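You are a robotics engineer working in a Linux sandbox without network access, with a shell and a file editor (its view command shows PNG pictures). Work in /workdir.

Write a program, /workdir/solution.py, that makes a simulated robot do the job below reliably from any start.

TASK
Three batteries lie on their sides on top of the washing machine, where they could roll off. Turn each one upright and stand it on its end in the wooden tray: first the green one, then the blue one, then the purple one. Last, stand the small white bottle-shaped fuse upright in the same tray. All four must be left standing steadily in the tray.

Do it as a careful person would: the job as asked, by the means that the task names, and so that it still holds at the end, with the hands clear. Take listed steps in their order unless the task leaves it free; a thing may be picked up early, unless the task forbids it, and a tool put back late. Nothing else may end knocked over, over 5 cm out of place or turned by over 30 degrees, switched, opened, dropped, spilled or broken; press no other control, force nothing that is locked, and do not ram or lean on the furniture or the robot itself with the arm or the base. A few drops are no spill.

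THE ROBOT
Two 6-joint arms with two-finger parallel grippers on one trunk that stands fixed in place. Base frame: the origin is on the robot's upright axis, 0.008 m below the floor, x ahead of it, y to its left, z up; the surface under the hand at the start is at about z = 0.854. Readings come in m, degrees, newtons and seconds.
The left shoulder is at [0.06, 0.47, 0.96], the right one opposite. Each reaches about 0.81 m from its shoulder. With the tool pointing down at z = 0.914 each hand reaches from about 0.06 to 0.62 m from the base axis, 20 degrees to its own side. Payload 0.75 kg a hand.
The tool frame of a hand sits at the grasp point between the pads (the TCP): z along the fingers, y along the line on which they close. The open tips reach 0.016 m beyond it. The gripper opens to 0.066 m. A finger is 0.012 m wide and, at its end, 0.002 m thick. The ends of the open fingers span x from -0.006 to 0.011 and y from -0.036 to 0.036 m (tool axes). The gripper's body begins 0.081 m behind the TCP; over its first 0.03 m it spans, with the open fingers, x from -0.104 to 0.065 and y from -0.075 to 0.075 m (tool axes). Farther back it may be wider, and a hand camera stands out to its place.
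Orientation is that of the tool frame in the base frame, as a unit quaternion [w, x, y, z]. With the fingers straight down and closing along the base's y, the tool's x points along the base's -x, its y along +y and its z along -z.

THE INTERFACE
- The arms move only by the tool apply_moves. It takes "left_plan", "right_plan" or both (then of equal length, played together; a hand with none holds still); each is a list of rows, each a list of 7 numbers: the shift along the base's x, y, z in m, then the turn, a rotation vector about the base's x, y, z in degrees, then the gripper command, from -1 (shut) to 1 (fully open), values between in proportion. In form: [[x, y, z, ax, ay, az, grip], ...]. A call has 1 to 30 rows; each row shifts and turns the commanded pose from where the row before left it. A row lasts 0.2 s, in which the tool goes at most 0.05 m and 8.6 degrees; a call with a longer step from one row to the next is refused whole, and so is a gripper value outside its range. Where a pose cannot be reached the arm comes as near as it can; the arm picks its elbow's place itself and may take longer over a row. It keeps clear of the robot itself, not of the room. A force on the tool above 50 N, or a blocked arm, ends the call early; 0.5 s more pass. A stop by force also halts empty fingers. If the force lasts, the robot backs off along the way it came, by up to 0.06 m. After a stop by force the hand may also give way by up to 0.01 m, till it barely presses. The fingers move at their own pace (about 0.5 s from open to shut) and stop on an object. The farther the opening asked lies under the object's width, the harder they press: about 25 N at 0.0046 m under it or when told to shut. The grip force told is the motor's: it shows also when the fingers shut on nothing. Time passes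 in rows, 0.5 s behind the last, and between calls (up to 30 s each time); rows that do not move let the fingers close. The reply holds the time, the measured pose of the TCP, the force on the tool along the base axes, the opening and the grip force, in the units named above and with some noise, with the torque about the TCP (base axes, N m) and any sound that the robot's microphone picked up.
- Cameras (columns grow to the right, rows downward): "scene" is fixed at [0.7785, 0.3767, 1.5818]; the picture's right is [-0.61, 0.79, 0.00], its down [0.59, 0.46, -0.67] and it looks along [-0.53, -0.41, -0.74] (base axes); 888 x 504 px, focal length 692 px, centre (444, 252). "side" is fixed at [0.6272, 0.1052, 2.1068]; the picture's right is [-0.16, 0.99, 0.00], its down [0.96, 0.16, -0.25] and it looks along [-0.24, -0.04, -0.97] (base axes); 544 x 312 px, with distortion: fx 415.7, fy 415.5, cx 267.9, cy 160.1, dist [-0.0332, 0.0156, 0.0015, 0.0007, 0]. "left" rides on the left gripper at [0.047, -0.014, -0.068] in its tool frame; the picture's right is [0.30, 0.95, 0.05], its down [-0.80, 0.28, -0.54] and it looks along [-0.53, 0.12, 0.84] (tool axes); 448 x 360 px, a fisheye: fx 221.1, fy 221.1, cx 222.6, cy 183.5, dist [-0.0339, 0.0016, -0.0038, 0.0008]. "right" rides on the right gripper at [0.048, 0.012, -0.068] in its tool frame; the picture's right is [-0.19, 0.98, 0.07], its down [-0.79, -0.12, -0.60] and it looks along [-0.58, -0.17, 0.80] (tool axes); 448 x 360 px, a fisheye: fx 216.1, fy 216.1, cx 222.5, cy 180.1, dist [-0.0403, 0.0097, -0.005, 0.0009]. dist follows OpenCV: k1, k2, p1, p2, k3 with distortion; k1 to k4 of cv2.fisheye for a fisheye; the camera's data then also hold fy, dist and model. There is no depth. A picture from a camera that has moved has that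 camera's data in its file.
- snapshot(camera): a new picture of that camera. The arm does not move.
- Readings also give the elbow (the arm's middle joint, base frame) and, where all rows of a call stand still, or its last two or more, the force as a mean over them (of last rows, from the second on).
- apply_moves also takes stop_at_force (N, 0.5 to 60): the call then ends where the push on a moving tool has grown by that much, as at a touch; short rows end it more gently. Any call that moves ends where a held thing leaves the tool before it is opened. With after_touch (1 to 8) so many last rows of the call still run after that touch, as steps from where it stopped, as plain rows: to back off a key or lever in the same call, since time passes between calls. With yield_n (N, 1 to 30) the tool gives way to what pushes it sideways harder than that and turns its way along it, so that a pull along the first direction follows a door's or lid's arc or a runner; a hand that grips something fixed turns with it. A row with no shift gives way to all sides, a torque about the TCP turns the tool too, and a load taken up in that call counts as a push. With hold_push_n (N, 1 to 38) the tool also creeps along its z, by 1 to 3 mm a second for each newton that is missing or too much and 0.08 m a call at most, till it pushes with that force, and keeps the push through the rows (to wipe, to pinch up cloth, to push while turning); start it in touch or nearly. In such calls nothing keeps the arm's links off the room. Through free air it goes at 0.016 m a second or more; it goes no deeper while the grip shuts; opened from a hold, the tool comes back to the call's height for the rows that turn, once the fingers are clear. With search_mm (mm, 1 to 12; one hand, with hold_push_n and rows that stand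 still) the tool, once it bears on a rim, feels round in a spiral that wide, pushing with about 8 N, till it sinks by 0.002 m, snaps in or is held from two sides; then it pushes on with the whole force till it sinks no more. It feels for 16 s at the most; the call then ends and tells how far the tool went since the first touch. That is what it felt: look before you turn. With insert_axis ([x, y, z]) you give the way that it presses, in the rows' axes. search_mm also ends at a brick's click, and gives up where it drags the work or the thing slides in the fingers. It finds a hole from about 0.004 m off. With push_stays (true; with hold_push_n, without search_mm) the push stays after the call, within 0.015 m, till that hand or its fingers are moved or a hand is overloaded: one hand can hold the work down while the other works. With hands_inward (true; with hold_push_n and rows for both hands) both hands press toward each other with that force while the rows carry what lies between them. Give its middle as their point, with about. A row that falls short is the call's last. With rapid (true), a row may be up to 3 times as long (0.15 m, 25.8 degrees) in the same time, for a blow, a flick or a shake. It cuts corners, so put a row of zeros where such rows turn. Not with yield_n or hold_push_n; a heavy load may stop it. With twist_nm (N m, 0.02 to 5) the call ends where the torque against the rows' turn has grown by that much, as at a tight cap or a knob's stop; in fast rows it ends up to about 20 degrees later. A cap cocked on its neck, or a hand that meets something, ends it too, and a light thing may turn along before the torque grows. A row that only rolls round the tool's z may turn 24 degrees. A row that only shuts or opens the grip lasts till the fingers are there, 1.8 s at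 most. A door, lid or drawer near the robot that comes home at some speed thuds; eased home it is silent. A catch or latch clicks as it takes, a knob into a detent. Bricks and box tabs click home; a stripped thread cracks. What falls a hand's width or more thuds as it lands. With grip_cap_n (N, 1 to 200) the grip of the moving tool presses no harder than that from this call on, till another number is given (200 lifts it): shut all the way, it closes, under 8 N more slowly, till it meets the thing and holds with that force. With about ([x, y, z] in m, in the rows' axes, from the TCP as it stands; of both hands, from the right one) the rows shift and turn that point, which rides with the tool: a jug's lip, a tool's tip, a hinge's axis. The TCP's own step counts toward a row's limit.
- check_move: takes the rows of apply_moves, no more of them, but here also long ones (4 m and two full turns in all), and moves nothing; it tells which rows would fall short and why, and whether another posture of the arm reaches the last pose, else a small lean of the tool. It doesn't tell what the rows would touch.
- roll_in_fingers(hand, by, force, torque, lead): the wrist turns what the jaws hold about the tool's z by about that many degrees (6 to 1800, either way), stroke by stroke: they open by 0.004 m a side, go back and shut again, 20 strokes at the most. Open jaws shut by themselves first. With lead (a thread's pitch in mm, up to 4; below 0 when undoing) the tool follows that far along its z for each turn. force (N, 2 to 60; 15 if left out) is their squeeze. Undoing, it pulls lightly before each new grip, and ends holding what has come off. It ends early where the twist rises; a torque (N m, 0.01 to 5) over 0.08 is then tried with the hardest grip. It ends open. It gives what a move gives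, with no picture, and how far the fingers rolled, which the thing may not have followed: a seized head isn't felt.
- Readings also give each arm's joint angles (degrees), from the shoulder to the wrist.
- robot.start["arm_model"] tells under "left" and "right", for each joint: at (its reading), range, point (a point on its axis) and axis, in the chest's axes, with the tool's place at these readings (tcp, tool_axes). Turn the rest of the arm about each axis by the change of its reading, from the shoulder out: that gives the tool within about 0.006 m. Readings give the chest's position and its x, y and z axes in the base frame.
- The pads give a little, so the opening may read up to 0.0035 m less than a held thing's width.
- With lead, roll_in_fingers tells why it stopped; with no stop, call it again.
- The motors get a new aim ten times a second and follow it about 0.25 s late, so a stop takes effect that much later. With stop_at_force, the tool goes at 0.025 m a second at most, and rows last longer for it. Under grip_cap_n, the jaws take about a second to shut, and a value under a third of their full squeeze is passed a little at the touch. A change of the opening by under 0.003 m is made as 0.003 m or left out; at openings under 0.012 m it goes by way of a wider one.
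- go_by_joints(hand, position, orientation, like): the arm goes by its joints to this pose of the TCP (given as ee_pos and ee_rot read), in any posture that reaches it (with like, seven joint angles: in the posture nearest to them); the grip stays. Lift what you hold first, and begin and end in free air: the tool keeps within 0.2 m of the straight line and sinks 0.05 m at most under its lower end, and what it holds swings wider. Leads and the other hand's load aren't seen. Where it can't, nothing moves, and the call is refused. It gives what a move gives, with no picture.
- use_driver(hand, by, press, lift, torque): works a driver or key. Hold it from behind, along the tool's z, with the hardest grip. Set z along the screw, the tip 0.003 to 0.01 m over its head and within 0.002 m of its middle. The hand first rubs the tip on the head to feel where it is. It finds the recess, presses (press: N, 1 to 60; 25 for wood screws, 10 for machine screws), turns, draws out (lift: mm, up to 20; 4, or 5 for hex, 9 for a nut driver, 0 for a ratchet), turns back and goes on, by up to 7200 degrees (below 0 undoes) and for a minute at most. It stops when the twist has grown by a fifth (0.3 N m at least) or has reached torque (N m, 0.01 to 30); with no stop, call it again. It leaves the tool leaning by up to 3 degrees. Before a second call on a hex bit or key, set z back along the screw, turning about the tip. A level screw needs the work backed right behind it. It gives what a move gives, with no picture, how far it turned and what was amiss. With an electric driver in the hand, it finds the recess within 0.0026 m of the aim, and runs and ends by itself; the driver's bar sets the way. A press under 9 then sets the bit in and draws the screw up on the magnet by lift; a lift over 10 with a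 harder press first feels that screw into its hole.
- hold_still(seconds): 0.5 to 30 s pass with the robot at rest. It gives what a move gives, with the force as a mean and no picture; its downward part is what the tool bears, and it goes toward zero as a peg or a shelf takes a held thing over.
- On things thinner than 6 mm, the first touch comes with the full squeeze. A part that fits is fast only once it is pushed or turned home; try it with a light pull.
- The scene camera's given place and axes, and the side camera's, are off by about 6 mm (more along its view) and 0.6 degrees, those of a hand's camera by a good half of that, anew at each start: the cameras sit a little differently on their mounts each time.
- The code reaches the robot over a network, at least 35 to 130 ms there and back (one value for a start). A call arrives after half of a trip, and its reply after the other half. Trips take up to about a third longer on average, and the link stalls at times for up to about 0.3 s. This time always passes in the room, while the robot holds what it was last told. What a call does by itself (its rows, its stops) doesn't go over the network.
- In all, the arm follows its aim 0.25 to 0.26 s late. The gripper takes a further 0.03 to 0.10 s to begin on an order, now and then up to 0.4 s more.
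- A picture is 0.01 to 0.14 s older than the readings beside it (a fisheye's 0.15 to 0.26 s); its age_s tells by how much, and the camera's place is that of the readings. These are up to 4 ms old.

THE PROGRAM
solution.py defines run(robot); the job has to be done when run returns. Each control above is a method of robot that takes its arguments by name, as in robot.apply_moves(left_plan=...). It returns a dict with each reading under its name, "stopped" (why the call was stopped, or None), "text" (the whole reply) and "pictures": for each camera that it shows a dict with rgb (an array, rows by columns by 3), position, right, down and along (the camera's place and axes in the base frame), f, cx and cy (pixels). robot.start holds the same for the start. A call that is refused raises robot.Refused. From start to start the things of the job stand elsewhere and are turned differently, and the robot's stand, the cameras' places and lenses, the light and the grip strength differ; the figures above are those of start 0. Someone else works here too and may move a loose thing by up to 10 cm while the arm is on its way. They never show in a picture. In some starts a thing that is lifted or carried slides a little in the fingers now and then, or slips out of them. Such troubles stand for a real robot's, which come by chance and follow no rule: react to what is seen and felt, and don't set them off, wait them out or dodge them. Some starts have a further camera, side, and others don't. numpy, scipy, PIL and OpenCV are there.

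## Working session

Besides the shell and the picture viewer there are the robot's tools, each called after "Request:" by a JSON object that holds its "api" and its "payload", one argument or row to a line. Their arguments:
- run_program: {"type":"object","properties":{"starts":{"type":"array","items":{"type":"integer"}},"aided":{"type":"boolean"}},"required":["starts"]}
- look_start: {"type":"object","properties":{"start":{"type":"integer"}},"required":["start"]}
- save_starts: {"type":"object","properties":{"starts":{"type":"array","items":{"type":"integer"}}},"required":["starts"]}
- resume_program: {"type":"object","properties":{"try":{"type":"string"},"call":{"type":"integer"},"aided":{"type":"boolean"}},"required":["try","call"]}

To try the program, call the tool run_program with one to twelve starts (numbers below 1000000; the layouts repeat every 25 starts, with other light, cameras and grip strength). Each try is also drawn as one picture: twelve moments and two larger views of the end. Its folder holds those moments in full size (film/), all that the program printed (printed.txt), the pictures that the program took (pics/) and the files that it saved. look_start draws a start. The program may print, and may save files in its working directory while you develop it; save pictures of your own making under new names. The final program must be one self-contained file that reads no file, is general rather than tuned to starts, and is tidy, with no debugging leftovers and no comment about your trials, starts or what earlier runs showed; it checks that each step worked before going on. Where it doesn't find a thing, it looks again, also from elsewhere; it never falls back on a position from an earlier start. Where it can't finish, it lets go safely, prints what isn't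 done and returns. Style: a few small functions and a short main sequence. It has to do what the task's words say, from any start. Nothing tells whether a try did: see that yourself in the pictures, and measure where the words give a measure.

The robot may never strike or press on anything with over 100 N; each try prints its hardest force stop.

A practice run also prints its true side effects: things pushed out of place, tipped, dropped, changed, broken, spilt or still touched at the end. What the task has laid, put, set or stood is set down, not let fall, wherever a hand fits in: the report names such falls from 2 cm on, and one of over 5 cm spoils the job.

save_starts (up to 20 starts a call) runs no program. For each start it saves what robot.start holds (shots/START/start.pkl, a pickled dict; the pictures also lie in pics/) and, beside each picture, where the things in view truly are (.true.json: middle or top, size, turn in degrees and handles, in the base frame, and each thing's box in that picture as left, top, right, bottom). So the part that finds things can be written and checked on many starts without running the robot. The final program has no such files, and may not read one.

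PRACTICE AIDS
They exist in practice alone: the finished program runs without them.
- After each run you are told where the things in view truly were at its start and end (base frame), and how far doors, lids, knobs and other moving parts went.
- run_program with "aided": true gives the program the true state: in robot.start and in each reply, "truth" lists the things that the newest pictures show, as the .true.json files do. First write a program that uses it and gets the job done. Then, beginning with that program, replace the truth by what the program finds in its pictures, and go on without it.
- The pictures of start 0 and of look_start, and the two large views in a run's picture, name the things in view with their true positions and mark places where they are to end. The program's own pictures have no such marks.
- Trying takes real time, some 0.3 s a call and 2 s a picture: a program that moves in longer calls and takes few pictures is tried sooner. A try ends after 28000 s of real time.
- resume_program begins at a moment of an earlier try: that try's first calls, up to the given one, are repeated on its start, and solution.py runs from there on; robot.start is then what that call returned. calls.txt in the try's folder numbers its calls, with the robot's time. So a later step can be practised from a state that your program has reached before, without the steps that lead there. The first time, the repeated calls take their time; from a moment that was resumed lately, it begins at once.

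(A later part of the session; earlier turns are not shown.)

```bash
cd /workdir && wc -l src/*.py && cat src/1_base.py src/2_view.py
```

```text
  200 src/1_base.py
  216 src/2_view.py
  255 src/3_world.py
  100 src/4_plan.py
  121 src/5_arm.py
  193 src/6_job.py
  100 src/9_debug.py
 1185 total
"""Stand three batteries and a bottle fuse upright in the wooden tray.

A lying thing is gripped with the hand leaning over its head, so that a quarter turn of the hand
brings it upright. Where no arm can grip it like that, it is first laid down in a better place.
The errors of joints and cameras are estimated on the way, from outlines in the pictures.

Lengths are in mm, angles in degrees, and poses are 4x4 matrices.
"""
from collections import namedtuple
from contextlib import suppress
from functools import cache
from itertools import product

import cv2
import numpy as np
from numpy.linalg import inv, norm
from scipy import ndimage
from scipy.interpolate import interp1d
from scipy.spatial.distance import cdist
from scipy.spatial.transform import Rotation

CELLS = ("green", "blue", "purple")
ORDER = (*CELLS, "fuse")
HUES = {"green": (68, 165), "blue": (192, 245), "purple": (252, 332), "tray": (15, 55)}
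WORK_AREA = np.array([[250, -450], [880, 450]])
NOMINAL_TOP, CLUTTER_BEGINS = 850, 500
TRAY_HALF, TRAY_RIM, TRAY_FLOOR = np.array([95, 65]), 24.5, 3.7
SLOTS = np.array(list(product((-60, 0, 60), (-30, 30), [0])))

SIDE = {"left": -1, "right": 1}
UPPER_ARM, FOREARM, HAND, UPPER_ARM_BEND = 305.9, 300, 199.7, 11.3
JOINT_RANGE = np.array([[-60, -60, 36, -165, 13, -168], [150, 64, 150, 165, 120, 168]])
FRICTION_BAND = np.array([0.1, 1.05, 0.25, 0.1, 0.15, 0.05])
SAG = 0.04
FULL_GAP, EMPTY_GAP, FINGER_ROOM = 66, 5, 13
LOOKOUTS = ((490, -140, -35), (570, -45, 45), (450, 0, 10), (600, 45, 45), (510, 140, -35))
WORTH_A_DETOUR, MOST_STEPS = 15, 22
GRIP_POINT = np.array([1, 0, 11])

JOINT_ERROR = np.array([1.5, 1, 1.5, 4, 2.5, 3])
JOINT_PLAY = np.array([0.06, 0.08, 0.1, 0.25, 0.25, 0.25])
MOUNT_ERROR = np.array([6, 6, 9, 0.6, 0.6, 0.6])
FREE_ON_TOP = np.array([4, 4, 0.05, 0.05, 0.05, 5])
FREE_IN_HAND = np.array([2, 0.4, 2, 1, 5, 1])


class Setback(Exception):
    """A step did not work out."""


# Geometry

def unit(v):
    return v / (norm(v, axis=-1, keepdims=True) + 1e-12)


def pose(shift=(0, 0, 0), turn=(0, 0, 0)):
    matrix = np.eye(4)
    matrix[:3, :3] = cv2.Rodrigues(np.radians(turn))[0]
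    matrix[:3, 3] = shift
    return matrix


def apply(matrix, points):
    return points @ matrix[:3, :3].T + matrix[:3, 3]


def nudged(matrix, shift=(0, 0, 0), turn=(0, 0, 0)):
    """The pose shifted, and turned about its own origin, in its parent's axes."""
    return pose(matrix[:3, 3] + shift, turn) @ pose(-matrix[:3, 3]) @ matrix


def raised(matrix, height):
    return pose((0, 0, height)) @ matrix


def difference(start, end):
    """The shift and turn that nudge start onto end."""
    turn = Rotation.from_matrix(end[:3, :3] @ start[:3, :3].T).as_rotvec(degrees=True)
    return end[:3, 3] - start[:3, 3], turn


def angle(x, y):
    return np.degrees(np.arctan2(y, x))


def grid(*axes):
    return np.stack(np.meshgrid(*axes, indexing="ij"), axis=-1).astype(float)


def is_upright(place):
    return place[2, 2] > 0.9


def hand_pose(point, heading, tilt):
    """Tool pose that grips at point, the fingers tilted from straight down toward heading."""
    return pose(point, (0, 0, heading)) @ pose(turn=(0, 180 - tilt, 0)) @ pose(-GRIP_POINT)


def shoulder(hand):
    return np.array([60, -470 * SIDE[hand], 960])


def forward(hand, q):
    side = SIDE[hand]
    arm = pose(shoulder(hand), (0, 0, side * q[0])) @ pose(turn=(0, q[1] + UPPER_ARM_BEND, 0))
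    arm = arm @ pose((0, 0, UPPER_ARM), (0, q[2] - 90 - UPPER_ARM_BEND, 0))
    arm = arm @ pose((FOREARM, 0, 0), (side * q[3], 0, 0)) @ pose(turn=(0, q[4] + 90, 0))
    return arm @ pose((0, 0, HAND), (0, 0, side * q[5]))


def inverse(hand, tool):
    """Joint angles for a tool pose; beyond its reach the arm comes out straight."""
    wrist = tool[:3, 3] - HAND * tool[:3, 2] - shoulder(hand)
    cosine = (wrist @ wrist - UPPER_ARM ** 2 - FOREARM ** 2) / (2 * UPPER_ARM * FOREARM)
    bend = np.arccos(min(cosine, 1))
    waist = angle(*wrist[:2])
    rise = angle(norm(wrist[:2]), wrist[2])
    rise += angle(UPPER_ARM + FOREARM * np.cos(bend), FOREARM * np.sin(bend))
    rest = pose(turn=(0, rise - np.degrees(bend), 0)) @ pose(turn=(0, 0, -waist)) @ tool
    return np.array([
        SIDE[hand] * waist, 90 - rise - UPPER_ARM_BEND, np.degrees(bend) + UPPER_ARM_BEND,
        SIDE[hand] * angle(-rest[2, 2], rest[1, 2]), angle(rest[0, 2], norm(rest[1:3, 2])),
        SIDE[hand] * angle(-rest[0, 0], rest[0, 1])])


# Shapes. A thing's z runs from its foot to its head; a battery's hull is its coloured sleeve.

Shape = namedtuple("Shape", "hull radius foot head grip")
RING = 32


def turned_body(*profile):
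    turn = np.linspace(0, 2 * np.pi, RING, endpoint=False)
    return np.array([[r * np.cos(t), r * np.sin(t), z] for z, r in profile for t in turn])


def tray_hull():
    corners = turned_body((0, 6.5), (TRAY_RIM, 7))
    corners[:, :2] += np.where(corners[:, :2] < 0, -1, 1) * (TRAY_HALF - 7)
    return corners


def seen_over_rim(eye, points):
    """Which points of a camera's frame no wall of the tray hides; eye is in the tray's frame."""
    points, origin = apply(eye, points), eye[:3, 3]
    share = (TRAY_RIM + 3 - points[:, 2:]) / (origin[2] - points[:, 2:])
    ends = np.array([points, points + (origin - points) * share.clip(0)])
    return np.equal(*np.all(abs(ends[..., :2]) < TRAY_HALF - 4, axis=2))


def finger(gap, side, lengths):
    """Corners of a finger's cross sections at these distances from its tip, in the tool frame."""
    return np.array([[x, side * (gap / 2 + y), 16.8 - length] for length in lengths
                     for x in (-2.6 - 0.351 * length, 7.45 + 0.192 * length)
                     for y in (0.2 + 0.095 * length, 1.2 + 0.464 * length)])


def balls(centres, radius):
    return np.c_[centres, np.full(len(centres), radius)]


def moved(matrix, body):
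    return np.c_[apply(matrix, body[:, :3]), body[:, 3]]


def lowest(body):
    return np.min(body[:, 2] - body[:, 3])


def clearance(body, obstacles):
    """The least distance between two sets of balls; the obstacles reach down to the top."""
    above = (body[:, 2:3] - obstacles[:, 2]).clip(0)
    return np.min(np.hypot(cdist(body[:, :2], obstacles[:, :2]), above) - body[:, 3:] - obstacles[:, 3])


def safe_level(body, obstacles, margin):
    """The height at which a body's lowest point must be for it to pass over the obstacles."""
    reach = (body[:, 3:] + obstacles[:, 3] + margin) ** 2 - cdist(body[:, :2], obstacles[:, :2]) ** 2
    lifts = obstacles[:, 2] + np.sqrt(reach.clip(0)) - body[:, 2:3]
    return lowest(body) + np.max(lifts, where=reach > 0, initial=-1000)


@cache
def gripper(gap):
    """Balls (x, y, z, radius) that cover the fingers, the cameras, the rail and the wrist."""
    fingers = [finger(gap, side, (0, 5, 11, 18, 26, 35, 45, 57, 70)) for side in (-1, 1)]
    return np.r_[balls(np.concatenate(fingers), 0), HOUSING, HOUSING * [1, -1, 1, 1]]


HOUSING = np.array([[-100, 11, -103, 13], [-104, 11, -114, 14], [-78, 11, -92, 14], [-50, 0, -115, 28],
                    [0, 55, -98, 26], [0, 20, -98, 28], [54, 14, -79, 18], [0, 0, -145, 42],
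                    [0, 0, -200, 48]])
CELL = Shape(turned_body((-19, 6.7), (-18.4, 7.15), (19, 7.15)), 7.15, -19, 30.3, 14)
CAP = turned_body((17, 8), (31, 8))
FUSE = Shape(turned_body((-15, 9.6), (-12, 11), (13, 11), (26.5, 4)), 11, -15, 27, 7)
SHAPES = {"tray": Shape(tray_hull(), 65, 0, TRAY_RIM, 0), "fuse": FUSE,
          **dict.fromkeys(CELLS, CELL)}


# Pictures

def sample(image, pixels, outside=0):
    flat = pixels.reshape(-1, pixels.shape[-2], 2).astype(np.float32)
    values = cv2.remap(image, flat, None, cv2.INTER_LINEAR, borderValue=outside)
    return values.reshape(pixels.shape[:-1] + image.shape[2:])


def morph(mask, operation, size):
    kernel = cv2.getStructuringElement(cv2.MORPH_ELLIPSE, (size, size))
    return cv2.morphologyEx(mask.astype(np.uint8), operation, kernel).astype(np.float32)


class View:
    """A picture with its lens, and maps of how much each pixel looks like each thing."""

    def __init__(self, camera, picture):
        self.camera, self.focal = camera, picture["f"]
        self.fisheye = picture.get("model") == "fisheye"
        self.distortion = np.array(picture.get("dist", [0] * 5), float)
        self.lens = np.array([[self.focal, 0, picture["cx"] - 0.5],
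                              [0, picture.get("fy", self.focal), picture["cy"] - 0.5], [0, 0, 1]])
        rgb = cv2.GaussianBlur(picture["rgb"].astype(np.float32), (0, 0), 0.6) + 1
        paleness = rgb.min(axis=2)
        self.rgb = rgb / np.median(rgb[paleness >= np.percentile(paleness, 80)], axis=0)
        hue, saturation, value = cv2.split(cv2.cvtColor(self.rgb, cv2.COLOR_RGB2HSV))
        vivid = (saturation > 0.28) & (saturation * value > 0.09)
        self.shade = np.log(self.rgb.mean(axis=2))
        self.hidden = morph((value < 0.27) & ~vivid, cv2.MORPH_OPEN, 5)
        self.like = {name: morph(vivid & (low < hue) & (hue < high), cv2.MORPH_CLOSE, 5)
                     for name, (low, high) in HUES.items()}
        self.like["finger"] = np.float32(value < 0.35)
        self.like["vivid"] = morph(vivid, cv2.MORPH_DILATE, 5)
        self.like["plain"] = np.float32((value > 0.3) & ~vivid)
        self.like["fuse"] = self.creaminess()

    def creaminess(self):
        """Pale pixels that are yellower than the top around them, or that lie amid wood."""
        plain = morph(self.like["plain"], cv2.MORPH_ERODE, 5)

        def around(image, weight, size):
            return (cv2.GaussianBlur(image * weight, (0, 0), size)
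                    / (cv2.GaussianBlur(weight, (0, 0), size) + 1e-6))

        yellow = around(np.log(self.rgb[..., 0] / self.rgb[..., 2]), plain, 1)
        usual = plain * (abs(yellow - around(yellow, plain, 25)) < 0.03)
        cream = np.clip((yellow - around(yellow, usual, 20) - 0.01) / 0.05, 0, 1) * plain
        amid_wood = morph(self.like["tray"], cv2.MORPH_CLOSE, 31) * self.like["plain"]
        return np.maximum(cream, amid_wood)

    def pixels(self, points):
        """Where points of the camera's frame appear."""
        off_axis = norm(points[..., :2], axis=-1, keepdims=True)
        radius = np.minimum(np.arctan2(off_axis, points[..., 2:]), 1.5)
        terms = self.distortion[::-1] if self.fisheye else self.distortion[[4, 1, 0]]
        radius = radius if self.fisheye else np.tan(radius)
        flat = unit(points[..., :2]) * radius * np.polyval([*terms, 1], radius ** 2)
        return flat * np.diag(self.lens)[:2] + self.lens[:2, 2]

    def rays(self, pixels):
        undistort = cv2.fisheye.undistortPoints if self.fisheye else cv2.undistortPoints
        flat = undistort(pixels[:, None].astype(float), self.lens, self.distortion)[:, 0]
        return unit(np.c_[flat, np.ones(len(flat))])

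    def shows(self, pixels):
        return sample(self.hidden, pixels, outside=1) < 0.1

    def paint(self, image, hull, value, border):
        corners = self.pixels(self.outline(None, hull)[0] @ hull).astype(np.int32)
        cv2.fillPoly(image, [corners], value)
        cv2.polylines(image, [corners], True, value, border)

    def outline(self, name, hull):
        """Weights that mix a hull's corners into points on its outline, and the normals there."""
        axis = unit(hull[-RING:].mean(axis=0) - hull[:RING].mean(axis=0))
        depth = -axis if name == "tray" else unit(hull.mean(axis=0))
        across = unit(np.cross(depth, [0.31, 0.77, 0.56]))
        flat = np.c_[hull @ across, hull @ np.cross(depth, across)] / (hull @ depth)[:, None]
        loop = cv2.convexHull(np.float32(flat), returnPoints=False)[:, 0]
        loop = np.r_[loop, loop[0]]
        run = np.r_[0, np.cumsum(norm(np.diff(hull[loop], axis=0), axis=1))]
        stops = np.linspace(0, run[-1], 160 if name == "tray" else 48, endpoint=False)
        share, edge = np.modf(np.interp(stops, run, np.arange(len(loop))))
        ends = np.array([loop[edge.astype(int)], loop[edge.astype(int) + 1]])
        along = hull[ends[1]] - hull[ends[0]]
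        if name in CELLS and hull[-1] @ axis < 0:
            # Seen from its head, a sleeve ends at the near half of its rim: the cap hides the rest.
            rim = ends.min(axis=0) >= len(hull) - RING
            ends[:, rim] = len(hull) - RING + (ends[:, rim] + RING // 2) % RING
        first, second = np.eye(len(hull))[ends]
        mix = first + share[:, None] * (second - first)
        tangent = unit(self.pixels(mix @ hull + 0.1 * unit(along)) - self.pixels(mix @ hull))
        return mix, np.c_[tangent[:, 1], -tangent[:, 0]]

    def edges(self, name, pixels, normals, reach):
        """How far out along each normal the thing's edge lies; NaN where there is none in reach."""
        steps = np.arange(-reach.max() - 6, reach.max() + 6, 0.5)
        lines = pixels[:, None] + steps[:, None] * normals[:, None]
        contrast = norm(np.gradient(sample(self.rgb, lines), axis=1), axis=2)
        like = sample(self.like[name], lines)
        drop = ndimage.correlate1d(like, np.sign(np.arange(7, -8, -1)) / 7, axis=1)
        if name == "fuse":
            pale_inside = np.roll(sample(self.like["plain"], lines), 5, axis=1)
            drop = pale_inside * (0.3 * drop + contrast / (contrast + 0.008))
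        remoteness = abs(steps) / reach[:, None]
        rows = np.arange(len(pixels))
        rough = np.argmax(np.where(remoteness <= 1, drop - 0.2 * remoteness, -1), axis=1)
        sharp = np.argmax(contrast * (abs(steps - steps[rough, None]) <= 1.5), axis=1)
        weight = (contrast - contrast[rows, sharp, None] / 2).clip(1e-9)
        offset = np.average(np.broadcast_to(steps, weight.shape), axis=1,
                            weights=weight * (abs(steps - steps[sharp, None]) <= 1.5))
        found = (drop[rows, rough] > 0.55) & self.shows(lines[rows, sharp + 7])
        return np.where(found, offset, np.nan)

    def match(self, name, hull, shifts):
        """How well the picture shows the thing, from 0 to about 1, at each shift of its hull."""
        mix, normals = self.outline(name, hull)
        centre = hull.mean(axis=0)
        scale = self.focal / norm(centre)
        moves = (self.pixels(centre + shifts) - self.pixels(centre))[:, None]
        pixels = self.pixels(mix @ hull) + moves
        margin = normals * max(1.5, scale * (12 if name == "tray" else 3.5))
        drop = sample(self.like[name], pixels - margin) - sample(self.like[name], pixels + margin)
        if name == "fuse":
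            tip = self.pixels(hull[-RING:].mean(axis=0)) + moves
            halo = np.median(sample(self.shade, tip + 1.8 * margin), axis=1, keepdims=True)
            step = sample(self.rgb, pixels - normals) - sample(self.rgb, pixels + normals)
            drop = 0.7 * drop + drop.mean(axis=1, keepdims=True).clip(0, 0.3) * (
                np.tanh(norm(step, axis=2) / 0.15) + np.tanh((halo - sample(self.shade, tip)) * 4))
        return np.mean(drop * self.shows(pixels - margin), axis=1).clip(0)

    def cap_sign(self, centre, axis):
        """Whether a sleeve has a cap at the axis' end: a pale thing beside its shadow, with edges."""
        across = unit(np.cross(centre, axis))
        sides = np.array([6.8 * np.cross(across, axis), 8.2 * across, -8.2 * across])
        pixels = self.pixels(centre + sides[:, None] + np.outer([22, 23.5, 25], axis))
        ridge, *flanks = sample(self.shade, pixels).mean(axis=1)
        stands_out = np.tanh((ridge - min(flanks) - 0.09) / 0.15) * self.shows(pixels).all()
        pale = sample(self.like["plain"], pixels[0]).mean() > 0.6
        patch = self.pixels(centre + grid(np.arange(26, 33), np.arange(-6, 7)) @ [axis, across])
        contrast = np.hypot(*np.gradient(self.shade)) * self.like["plain"]
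        return np.array([stands_out if pale else -0.5, np.log(0.01 + sample(contrast, patch)).mean()])


class Belief:
    """Jointly Gaussian corrections, kept in named blocks."""

    def __init__(self):
        self.mean, self.cov, self.blocks = np.zeros(0), np.zeros((0, 0)), {}

    def __getitem__(self, key):
        return self.mean[self.blocks[key]]

    def fade(self, key, spread, keep=0):
        """Draw a block toward zero with this spread, keeping a share of what is known of it."""
        if key not in self.blocks:
            self.blocks[key] = len(self.mean) + np.arange(len(spread))
            self.mean = np.pad(self.mean, (0, len(spread)))
            self.cov = np.pad(self.cov, (0, len(spread)))
        index = self.blocks[key]
        self.mean[index] *= keep
        self.cov[index] *= keep
        self.cov[:, index] *= keep
        self.cov[index, index] += (1 - keep ** 2) * np.square(spread)

    def slopes(self, function, index):
        base, columns = function(), []
        for i in index:
            self.mean[i] += 0.01
            columns.append((function() - base) / 0.01)
            self.mean[i] -= 0.01
        return np.array(columns).T

    def fit(self, view, name, hull, keys, exposed=lambda points: True):
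        """Pull hull() onto the picture's edges. Keep the result if most of the outline fits.

        Returns whether it did, or None where too little of the outline is in view.
        """
        keys = [*keys, (view.camera, "bloom")]
        index = np.concatenate([self.blocks[key] for key in dict.fromkeys(keys)])
        before, cov = self.mean.copy(), self.cov[np.ix_(index, index)]
        for shrink in (1, 0.6, 0.3, 0.12, 0.04, 0):
            mix, normals = view.outline(name, hull())
            points = mix @ hull()

            def predicted():
                return view.pixels(mix @ hull()) + normals * (self[keys[-1]] - 0.3) * (name != "finger")

            slopes = self.slopes(lambda: np.sum(predicted() * normals, axis=1), index)
            noise = np.hypot(0.7, 0.3 * view.focal / norm(points, axis=1))
            doubt = shrink * np.sqrt(np.sum(slopes @ cov * slopes, axis=1)).clip(0, 18)
            offset = view.edges(name, predicted(), normals, np.minimum(3 * (noise + doubt), 60))
            found = np.isfinite(offset) & exposed(points)
            miss = np.nan_to_num(offset)
            wanted = miss + slopes @ (self.mean - before)[index]
            for _ in range(4):
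                weight = found / (1 + (miss / (noise + doubt)) ** 2) / (2 * noise + doubt / 2) ** 2
                firmness = inv(cov) + slopes.T * weight @ slopes
                change = np.linalg.solve(firmness, slopes.T * weight @ wanted)
                miss = wanted - slopes @ change
            self.mean[index] = before[index] + change
        both_sides = view.shows(predicted() + np.multiply.outer([4, -4], normals)).all(axis=0)
        shown = found | both_sides & exposed(points)
        good = found & (abs(miss) < 2 * noise)
        self.mean = before
        DEBUG('fit', locals())
        if shown.sum() < 14:
            return None
        if good.sum() < 0.55 * shown.sum():
            return False
        gain = self.cov[:, index] @ inv(cov)
        self.mean += gain @ change
        self.cov += gain @ (inv(firmness) - cov) @ gain.T
        return True
```

```bash
cd /workdir && cat src/3_world.py src/4_plan.py
```

```text
class World:
    """Where the hands, the cameras and the things are believed to be."""

    def __init__(self, start):
        self.belief, self.reading = Belief(), start
        self.mounts, self.places, self.holder, self.head_signs = {}, {}, {}, {}
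        self.clutter, self.bare_spots = np.zeros((0, 4)), []
        self.belief.fade("top", [10])
        for name in SHAPES:
            self.belief.fade((name, "size"), [1])
        for hand in SIDE:
            self.belief.fade((hand, "offset"), JOINT_ERROR)
            self.belief.fade((hand, "play"), JOINT_PLAY)
        for camera, picture in start["pictures"].items():
            axes = Rotation.from_matrix(np.c_[picture["right"], picture["down"], picture["along"]])
            mount = pose(1000 * np.array(picture["position"]), axes.as_rotvec(degrees=True))
            self.mounts[camera] = inv(self.read_tool(camera)) @ mount if camera in SIDE else mount
            self.belief.fade((camera, "mount"), MOUNT_ERROR * (0.55 if camera in SIDE else 1))
            self.belief.fade((camera, "bloom"), [0.25])

    @property
    def top(self):
        return NOMINAL_TOP + self.belief["top"][0]

    def gap(self, hand):
        return 1000 * self.reading[f"{hand}_finger_gap"]

    def joints(self, hand):
        return np.delete(self.reading[f"{hand}_joint angles"], 2)

    def joint_errors(self, hand):
        return self.belief[hand, "offset"] + self.belief[hand, "play"]

    def read_tool(self, hand):
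        turn = Rotation.from_quat(np.roll(self.reading[f"{hand}_ee_rot"], -1))
        return pose(1000 * np.array(self.reading[f"{hand}_ee_pos"]), turn.as_rotvec(degrees=True))

    def tool(self, hand):
        q = self.joints(hand)
        error = inv(forward(hand, q)) @ forward(hand, q + self.joint_errors(hand))
        return self.read_tool(hand) @ error

    def eye(self, camera):
        mount = self.mounts[camera] @ pose(*self.belief[camera, "mount"].reshape(2, 3))
        return self.tool(camera) @ mount if camera in SIDE else mount

    def support(self, name):
        return self.tool(self.holder[name]) if name in self.holder else pose((0, 0, self.top))

    def place(self, name):
        return self.support(name) @ nudged(self.places[name], *self.belief[name].reshape(2, 3))

    def shape(self, name):
        scale = 1 + self.belief[name, "size"][0] / 100
        return Shape(*(np.multiply(part, scale) for part in SHAPES[name]))

    def load(self, hand):
        return next((name for name, holder in self.holder.items() if holder == hand), None)

    def in_tray(self, xy, margin=0):
        local = apply(inv(self.place("tray")), np.array([*xy, self.top]))
        return bool(np.all(abs(local[:2]) < TRAY_HALF + margin))

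    def is_done(self, name):
        if name not in self.places or name in self.holder:
            return False
        return is_upright(self.place(name)) and self.in_tray(self.place(name)[:2, 3], -10)

    def resting(self, name, xy, heading, upright):
        """The pose of a thing that stands or lies at xy."""
        shape = self.shape(name)
        ground = self.top + TRAY_FLOOR * (name != "tray" and self.in_tray(xy))
        height = -shape.foot if upright else shape.radius
        return pose((*xy, ground + height), (0, 0, heading)) @ pose(turn=(0, 0 if upright else 90, 0))

    def body(self, name):
        """Balls that cover a thing, or the tray's rim, in its own frame."""
        shape = self.shape(name)
        if name == "tray":
            corners = (TRAY_HALF - 4) * [[1, 1], [1, -1], [-1, -1], [-1, 1]]
            rim = np.linspace(corners, np.roll(corners, 1, axis=0), 24).reshape(-1, 2)
            return balls(np.insert(rim, 2, TRAY_RIM - 3, axis=1), 4)
        heights = np.linspace(shape.foot + shape.radius, shape.head - shape.radius, 5)
        return balls(np.outer(heights, [0, 0, 1]), shape.radius)

    def obstacles(self, hand, name):
        """Balls over all that a hand must keep off while it handles the named thing."""
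        bodies = [moved(self.tool(other), gripper(FULL_GAP)) for other in SIDE if hand and other != hand]
        for other in self.places.keys() - {name}:
            may_topple = other != "tray" and is_upright(self.place(other))
            bodies.append(moved(self.place(other), self.body(other)) + [0, 0, 0, 5 * may_topple])
        return np.concatenate([self.clutter, *bodies])

    def take_reading(self, hand, reading):
        before, self.reading = self.joints(hand), reading
        keep = np.exp(-norm(self.joints(hand) - before) / 60)
        self.belief.fade((hand, "play"), JOINT_PLAY, keep)

    def put(self, name, place, hand=None):
        """Start over with a rough pose for a thing, at rest or in a hand."""
        self.holder.pop(name, None)
        if hand:
            self.holder[name] = hand
        self.places[name] = inv(self.support(name)) @ place
        self.belief.fade(name, FREE_IN_HAND if hand else FREE_ON_TOP)

    def view(self, camera, picture):
        """Take in a picture. The fingers in it tell how a hand's camera sits on its bracket."""
        view = View(camera, picture)
        self.belief.fade((camera, "bloom"), [0.25], keep=0.7)
        if camera in SIDE:
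            def hull(side, length):
                corners = finger(self.gap(camera), side, (0, length))
                return apply(inv(self.eye(camera)) @ self.tool(camera), corners)

            for side in (-1, 1) if self.gap(camera) > FULL_GAP - 1 else ():
                self.belief.fit(view, "finger", lambda: hull(side, 37), [(camera, "mount")])
            for side in (-1, 1):
                view.paint(view.hidden, hull(side, 70), 1, 3)
        return view

    def track(self, view, name):
        """Refine a thing's pose, and with it the camera's and the arm's, by its outline."""
        def hull():
            return apply(inv(self.eye(view.camera)) @ self.place(name), self.shape(name).hull)

        def exposed(points):
            return name == "tray" or seen_over_rim(inv(self.place("tray")) @ self.eye(view.camera), points)

        hands = [hand for hand in SIDE if hand in (view.camera, self.holder.get(name))]
        keys = ["top", name, (name, "size"), (view.camera, "mount"), *product(hands, ("offset", "play"))]
        fits = self.belief.fit(view, name, hull, keys, exposed)
        if fits and name in CELLS and name not in self.holder and not is_upright(self.place(name)):
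            self.weigh_ends(view, name)
        return fits

    def confirm(self, view, name):
        """Track a thing in a hand's view; failing that, grant the arm more play and try again."""
        fits = self.track(view, name)
        if fits is False:
            self.belief.fade((view.camera, "play"), 4 * JOINT_PLAY)
            return self.track(view, name)
        return fits

    def weigh_ends(self, view, name):
        """Collect signs of which end a lying battery's cap is on."""
        axis, centre = (inv(self.eye(view.camera)) @ self.place(name))[:3, 2:].T
        ridge, edges = view.cap_sign(centre, axis) - view.cap_sign(centre, -axis)
        weight = min(view.focal / norm(centre), 1) * (1 - (axis @ unit(centre)) ** 2)
        self.head_signs[name] += weight * (0.4 * ridge + 0.5 * np.tanh(2 * edges))
        DEBUG('ends', locals())
        if self.head_signs[name] < 0:
            self.swap_ends(name)

    def swap_ends(self, name):
        self.head_signs[name] = abs(self.head_signs[name])
        self.places[name] = self.places[name] @ pose(turn=(180, 0, 0))

    def guesses(self, view, name):
        """Poses that might explain the patches of a thing's colour in a picture."""
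        shape, eye = SHAPES[name], self.eye(view.camera)
        area = np.prod(np.sort(np.ptp(shape.hull, axis=0))[1:])
        patches = np.uint8(view.like[name] > 0.5)
        for contour in cv2.findContours(patches, cv2.RETR_LIST, cv2.CHAIN_APPROX_NONE)[0]:
            rays = view.rays(contour[:, 0]) @ eye[:3, :3].T
            if len(rays) < 8 or rays[:, 2].max() > -0.05:
                continue
            for upright in (True,) if name == "tray" else (True, False):
                height = np.ptp(shape.hull[:, 2]) / 2 if upright else shape.radius
                distances = (self.top + height - eye[2, 3]) / rays[:, 2:]
                xy, sides, heading = cv2.minAreaRect(np.float32(eye[:2, 3] + distances * rays[:, :2]))
                seen = (cv2.contourArea(contour) + len(rays) / 2) * (distances.mean() / view.focal) ** 2
                if 0.2 < seen / area < 2.5 and np.all((WORK_AREA[0] < xy) & (xy < WORK_AREA[1])):
                    heading += 90 * (sides[1] > sides[0])
                    for flip in (0, 180) if name == "fuse" and not upright else (0,):
                        yield self.resting(name, xy, heading + flip, upright)

    def likelihood(self, name, guess):
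        """A weight for a guess: things seldom tip over, go far, or get across the tray's rim."""
        weight = 1 if is_upright(guess) != (name in CELLS) else 0.85
        if name in self.places and name != "tray":
            old, new = self.place(name)[:2, 3], guess[:2, 3]
            weight *= 0.75 ** sum([norm(new - old) > 130, self.in_tray(old) != self.in_tray(new)])
        return weight

    def search(self, views, name):
        """The pose of a thing that the pictures agree on best, or None. Its last pose wins a near tie."""
        steps = np.arange(-12, 13, 2)
        shifts = grid(steps, steps, [0]).reshape(-1, 3)
        eyes = [inv(self.eye(view.camera)) for view in views]
        for cell in self.places.keys() & CELLS if name == "fuse" else ():
            for view, eye in zip(views, eyes):
                view.paint(view.like["fuse"], apply(eye @ self.place(cell), CAP), 0, 2)
        guesses = [(guess, self.likelihood(name, guess)) for view in views for guess in self.guesses(view, name)]
        if name in self.places:
            guesses.append((self.place(name), 1.6 if self.is_done(name) and name in ORDER else 1.1))
        best, best_score = None, 0.4 + 0.1 * len(views)
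        for guess, weight in guesses:
            scores = weight * sum(
                view.match(name, apply(eye @ guess, SHAPES[name].hull), shifts @ eye[:3, :3].T)
                for view, eye in zip(views, eyes))
            DEBUG('guess', locals())
            if scores.max() > best_score:
                best, best_score = nudged(guess, shifts[scores.argmax()]), scores.max()
        return best

    def find(self, views, name):
        """Search for a thing anywhere in the pictures and refine its pose. Tells if it was found."""
        found = self.search(views, name)
        if found is None:
            return False
        last = self.place(name) if name in self.places else found
        contents = [other for other in ORDER if name == "tray" and self.is_done(other)]
        if name not in self.places or norm(difference(last, found)) > 12:
            self.head_signs[name] = 0
        self.put(name, found)
        if not any([self.track(view, name) for view in views]):
            self.put(name, last)
            return False
        for other in contents:
            self.put(other, self.place(name) @ inv(last) @ self.place(other))
        return True

    def find_all(self, views, names):
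        """Find these things, the tray first. Return those that are still missing."""
        if "tray" in names and not self.find(views, "tray"):
            return names
        return [name for name in names if name != "tray" and not self.find(views, name)]

    def seems_moved(self, views, name):
        found = self.search(views, name)
        return found is not None and 20 < norm(found[:2, 3] - self.place(name)[:2, 3]) < 130

    def map_surroundings(self, views):
        """Find the space that other things take up, and bare spots of the top round the tray."""
        space = grid(*(np.arange(*ends, 12) for ends in WORK_AREA.T), self.top + np.arange(0, 280, 25))
        coloured = plain = 0
        for view in views:
            to_camera = inv(self.eye(view.camera))
            foreign = view.like["vivid"].copy()
            for name in self.places:
                view.paint(foreign, apply(to_camera @ self.place(name), self.shape(name).hull), 0, 9)
            pixels = view.pixels(apply(to_camera, space))
            coloured += view.shows(pixels) & (sample(foreign, pixels) > 0.5)
            plain += view.shows(pixels) & (sample(foreign, pixels) < 0.5)
        filled = (coloured > 1) & (plain == 0) & (space[..., 0] > CLUTTER_BEGINS)
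        filled &= np.cumsum(filled - 0.5, axis=2) >= 0
        summits = filled[..., 1:] & (np.cumsum(filled[..., :0:-1], axis=2)[..., ::-1] == 1)
        self.clutter = balls(space[:, :, 1:][summits], 25)
        bare = morph((plain[..., 0] > 1) & (coloured[..., 0] == 0), cv2.MORPH_ERODE, 7)
        self.bare_spots = [xy for xy in space[::3, ::3, 0, :2][bare[::3, ::3] > 0]
                           if self.in_tray(xy, 115) and not self.in_tray(xy, 35)]
        DEBUG('map', locals())


# Planning. A hold is the pose of the tool in the frame of the thing.

Move = namedtuple("Move", "hand source hold opening")


def is_endwise(hold):
    return abs(hold[2, 1]) > 0.7


def width_held(shape, hold):
    return shape.head - shape.foot if is_endwise(hold) else 2 * shape.radius


class Planner:
    """Finds the safest way to bring one thing into the tray, if need be by way of bare spots."""

    def __init__(self, world, name):
        self.world, self.name, self.shape = world, name, world.shape(name)
        self.obstacles = {hand: world.obstacles(hand, name) for hand in SIDE}

    def room(self, hand, hold, place):
        fingers = gripper(round(width_held(self.shape, hold) + FINGER_ROOM))
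        return clearance(moved(place @ hold, fingers), self.obstacles[hand])

    def cost(self, hand, hold, place):
        """The cost of holding the thing like that at this pose; infinite where it can't be done."""
        tool = place @ hold
        q = inverse(hand, tool) - self.world.joint_errors(hand)
        slack = np.minimum(q - JOINT_RANGE[0], JOINT_RANGE[1] - q)
        if slack.min() < 0 or lowest(moved(tool, HOUSING)) < self.world.top + 8:
            return np.inf
        room = self.room(hand, hold, place)
        tightness = 60 / (room + 3) if room > 0 else 20 - 20 * room if room > -7 else np.inf
        return np.sum(10 / (slack + 2)) + tightness + 4 * is_endwise(hold)

    def table(self, options, places):
        return np.array([[self.cost(*option, place) for place in places] for option in options])

    def holds(self, upright):
        if upright:
            return [hand_pose((0, 0, self.shape.grip), 0, tilt) for tilt in (0, 15, 30, 38, 45)]
        options = [*product([self.shape.grip], [0], (-36, -39, -42)),
                   *product((-7, 5, 15), (0, 180), (-30, -15, 0, 15, 33)),
                   *product([5.7], (90, 270), (-30, -15, 0, 15, 33))]
        return [pose(turn=(0, -90, 0)) @ hand_pose((grip, 0, 0), heading, tilt)
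                for grip, heading, tilt in options]

    def targets(self, spots, upright, step):
        """Resting poses at these spots, and the cost of leaving the thing at each."""
        places = [self.world.resting(self.name, xy, heading, upright)
                  for xy in spots for heading in range(0, 360, step)]
        body, others = self.world.body(self.name), self.world.obstacles(None, self.name)
        rooms = [clearance(moved(place, body), others) for place in places]
        return places, np.array([40 / room if room > 12 else np.inf for room in rooms])

    def slots(self):
        """Standing poses in the tray. The far ones come first, to leave the way to the others open."""
        tray = self.world.place("tray")
        places, costs = self.targets(apply(tray, SLOTS)[:, :2], True, 10)
        waiting = sum(not self.world.is_done(name) for name in ORDER) - 1
        return places, costs + [waiting * (tray[0, 3] - place[0, 3]) / 100 for place in places]

    def best_move(self, options, first, upright):
        """The index of the best (hand, hold), given the cost of taking each, and where to go with it."""
        places, rest = self.slots()
        onward = direct = self.table(options, places) + rest
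        if np.min(first + direct.min(axis=1)) > WORTH_A_DETOUR:
            spots, rest = self.targets(self.world.bare_spots, upright, 30)
            places, via = places + spots, self.table(options, spots)
            for _ in range(2):
                later = np.min(via + onward.min(axis=1, keepdims=True), axis=0)
                onward = np.c_[direct, via + rest + later]
        total = first + onward.min(axis=1)
        DEBUG('plan', locals())
        if np.isinf(total.min()):
            raise Setback(f"{self.name}: no hand can bring it to the tray")
        return total.argmin(), places[onward[total.argmin()].argmin()]

    def plan(self):
        """How to pick the thing up. In a tight place the fingers open less, or come in aslant."""
        place = self.world.place(self.name)
        upright = is_upright(place)
        turns, risks = (range(0, 360, 10), 0) if upright else ((0, -15, 15), (0, 30, 30))
        sources = [place @ pose(turn=(0, 0, turn)) for turn in turns]
        options = list(product(SIDE, self.holds(upright)))
        first = self.table(options, sources) + risks
        best, target = self.best_move(options, first.min(axis=1), upright)
        DEBUG('target', locals())
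        (hand, hold), source = options[best], sources[first[best].argmin()]
        opening = width_held(self.shape, hold) + FINGER_ROOM + np.clip(self.room(hand, hold, source) - 2, -7, 0)
        return Move(hand, source, hold, opening)

    def new_target(self, upright):
        """Where to go with the thing as it now sits in a hand; a bare spot gets it upright or not."""
        hand = self.world.holder[self.name]
        hold = inv(self.world.place(self.name)) @ self.world.tool(hand)
        later = list(product(SIDE, self.holds(upright)))
        return self.best_move([(hand, hold), *later], [0] + [np.inf] * len(later), upright)[1]
```

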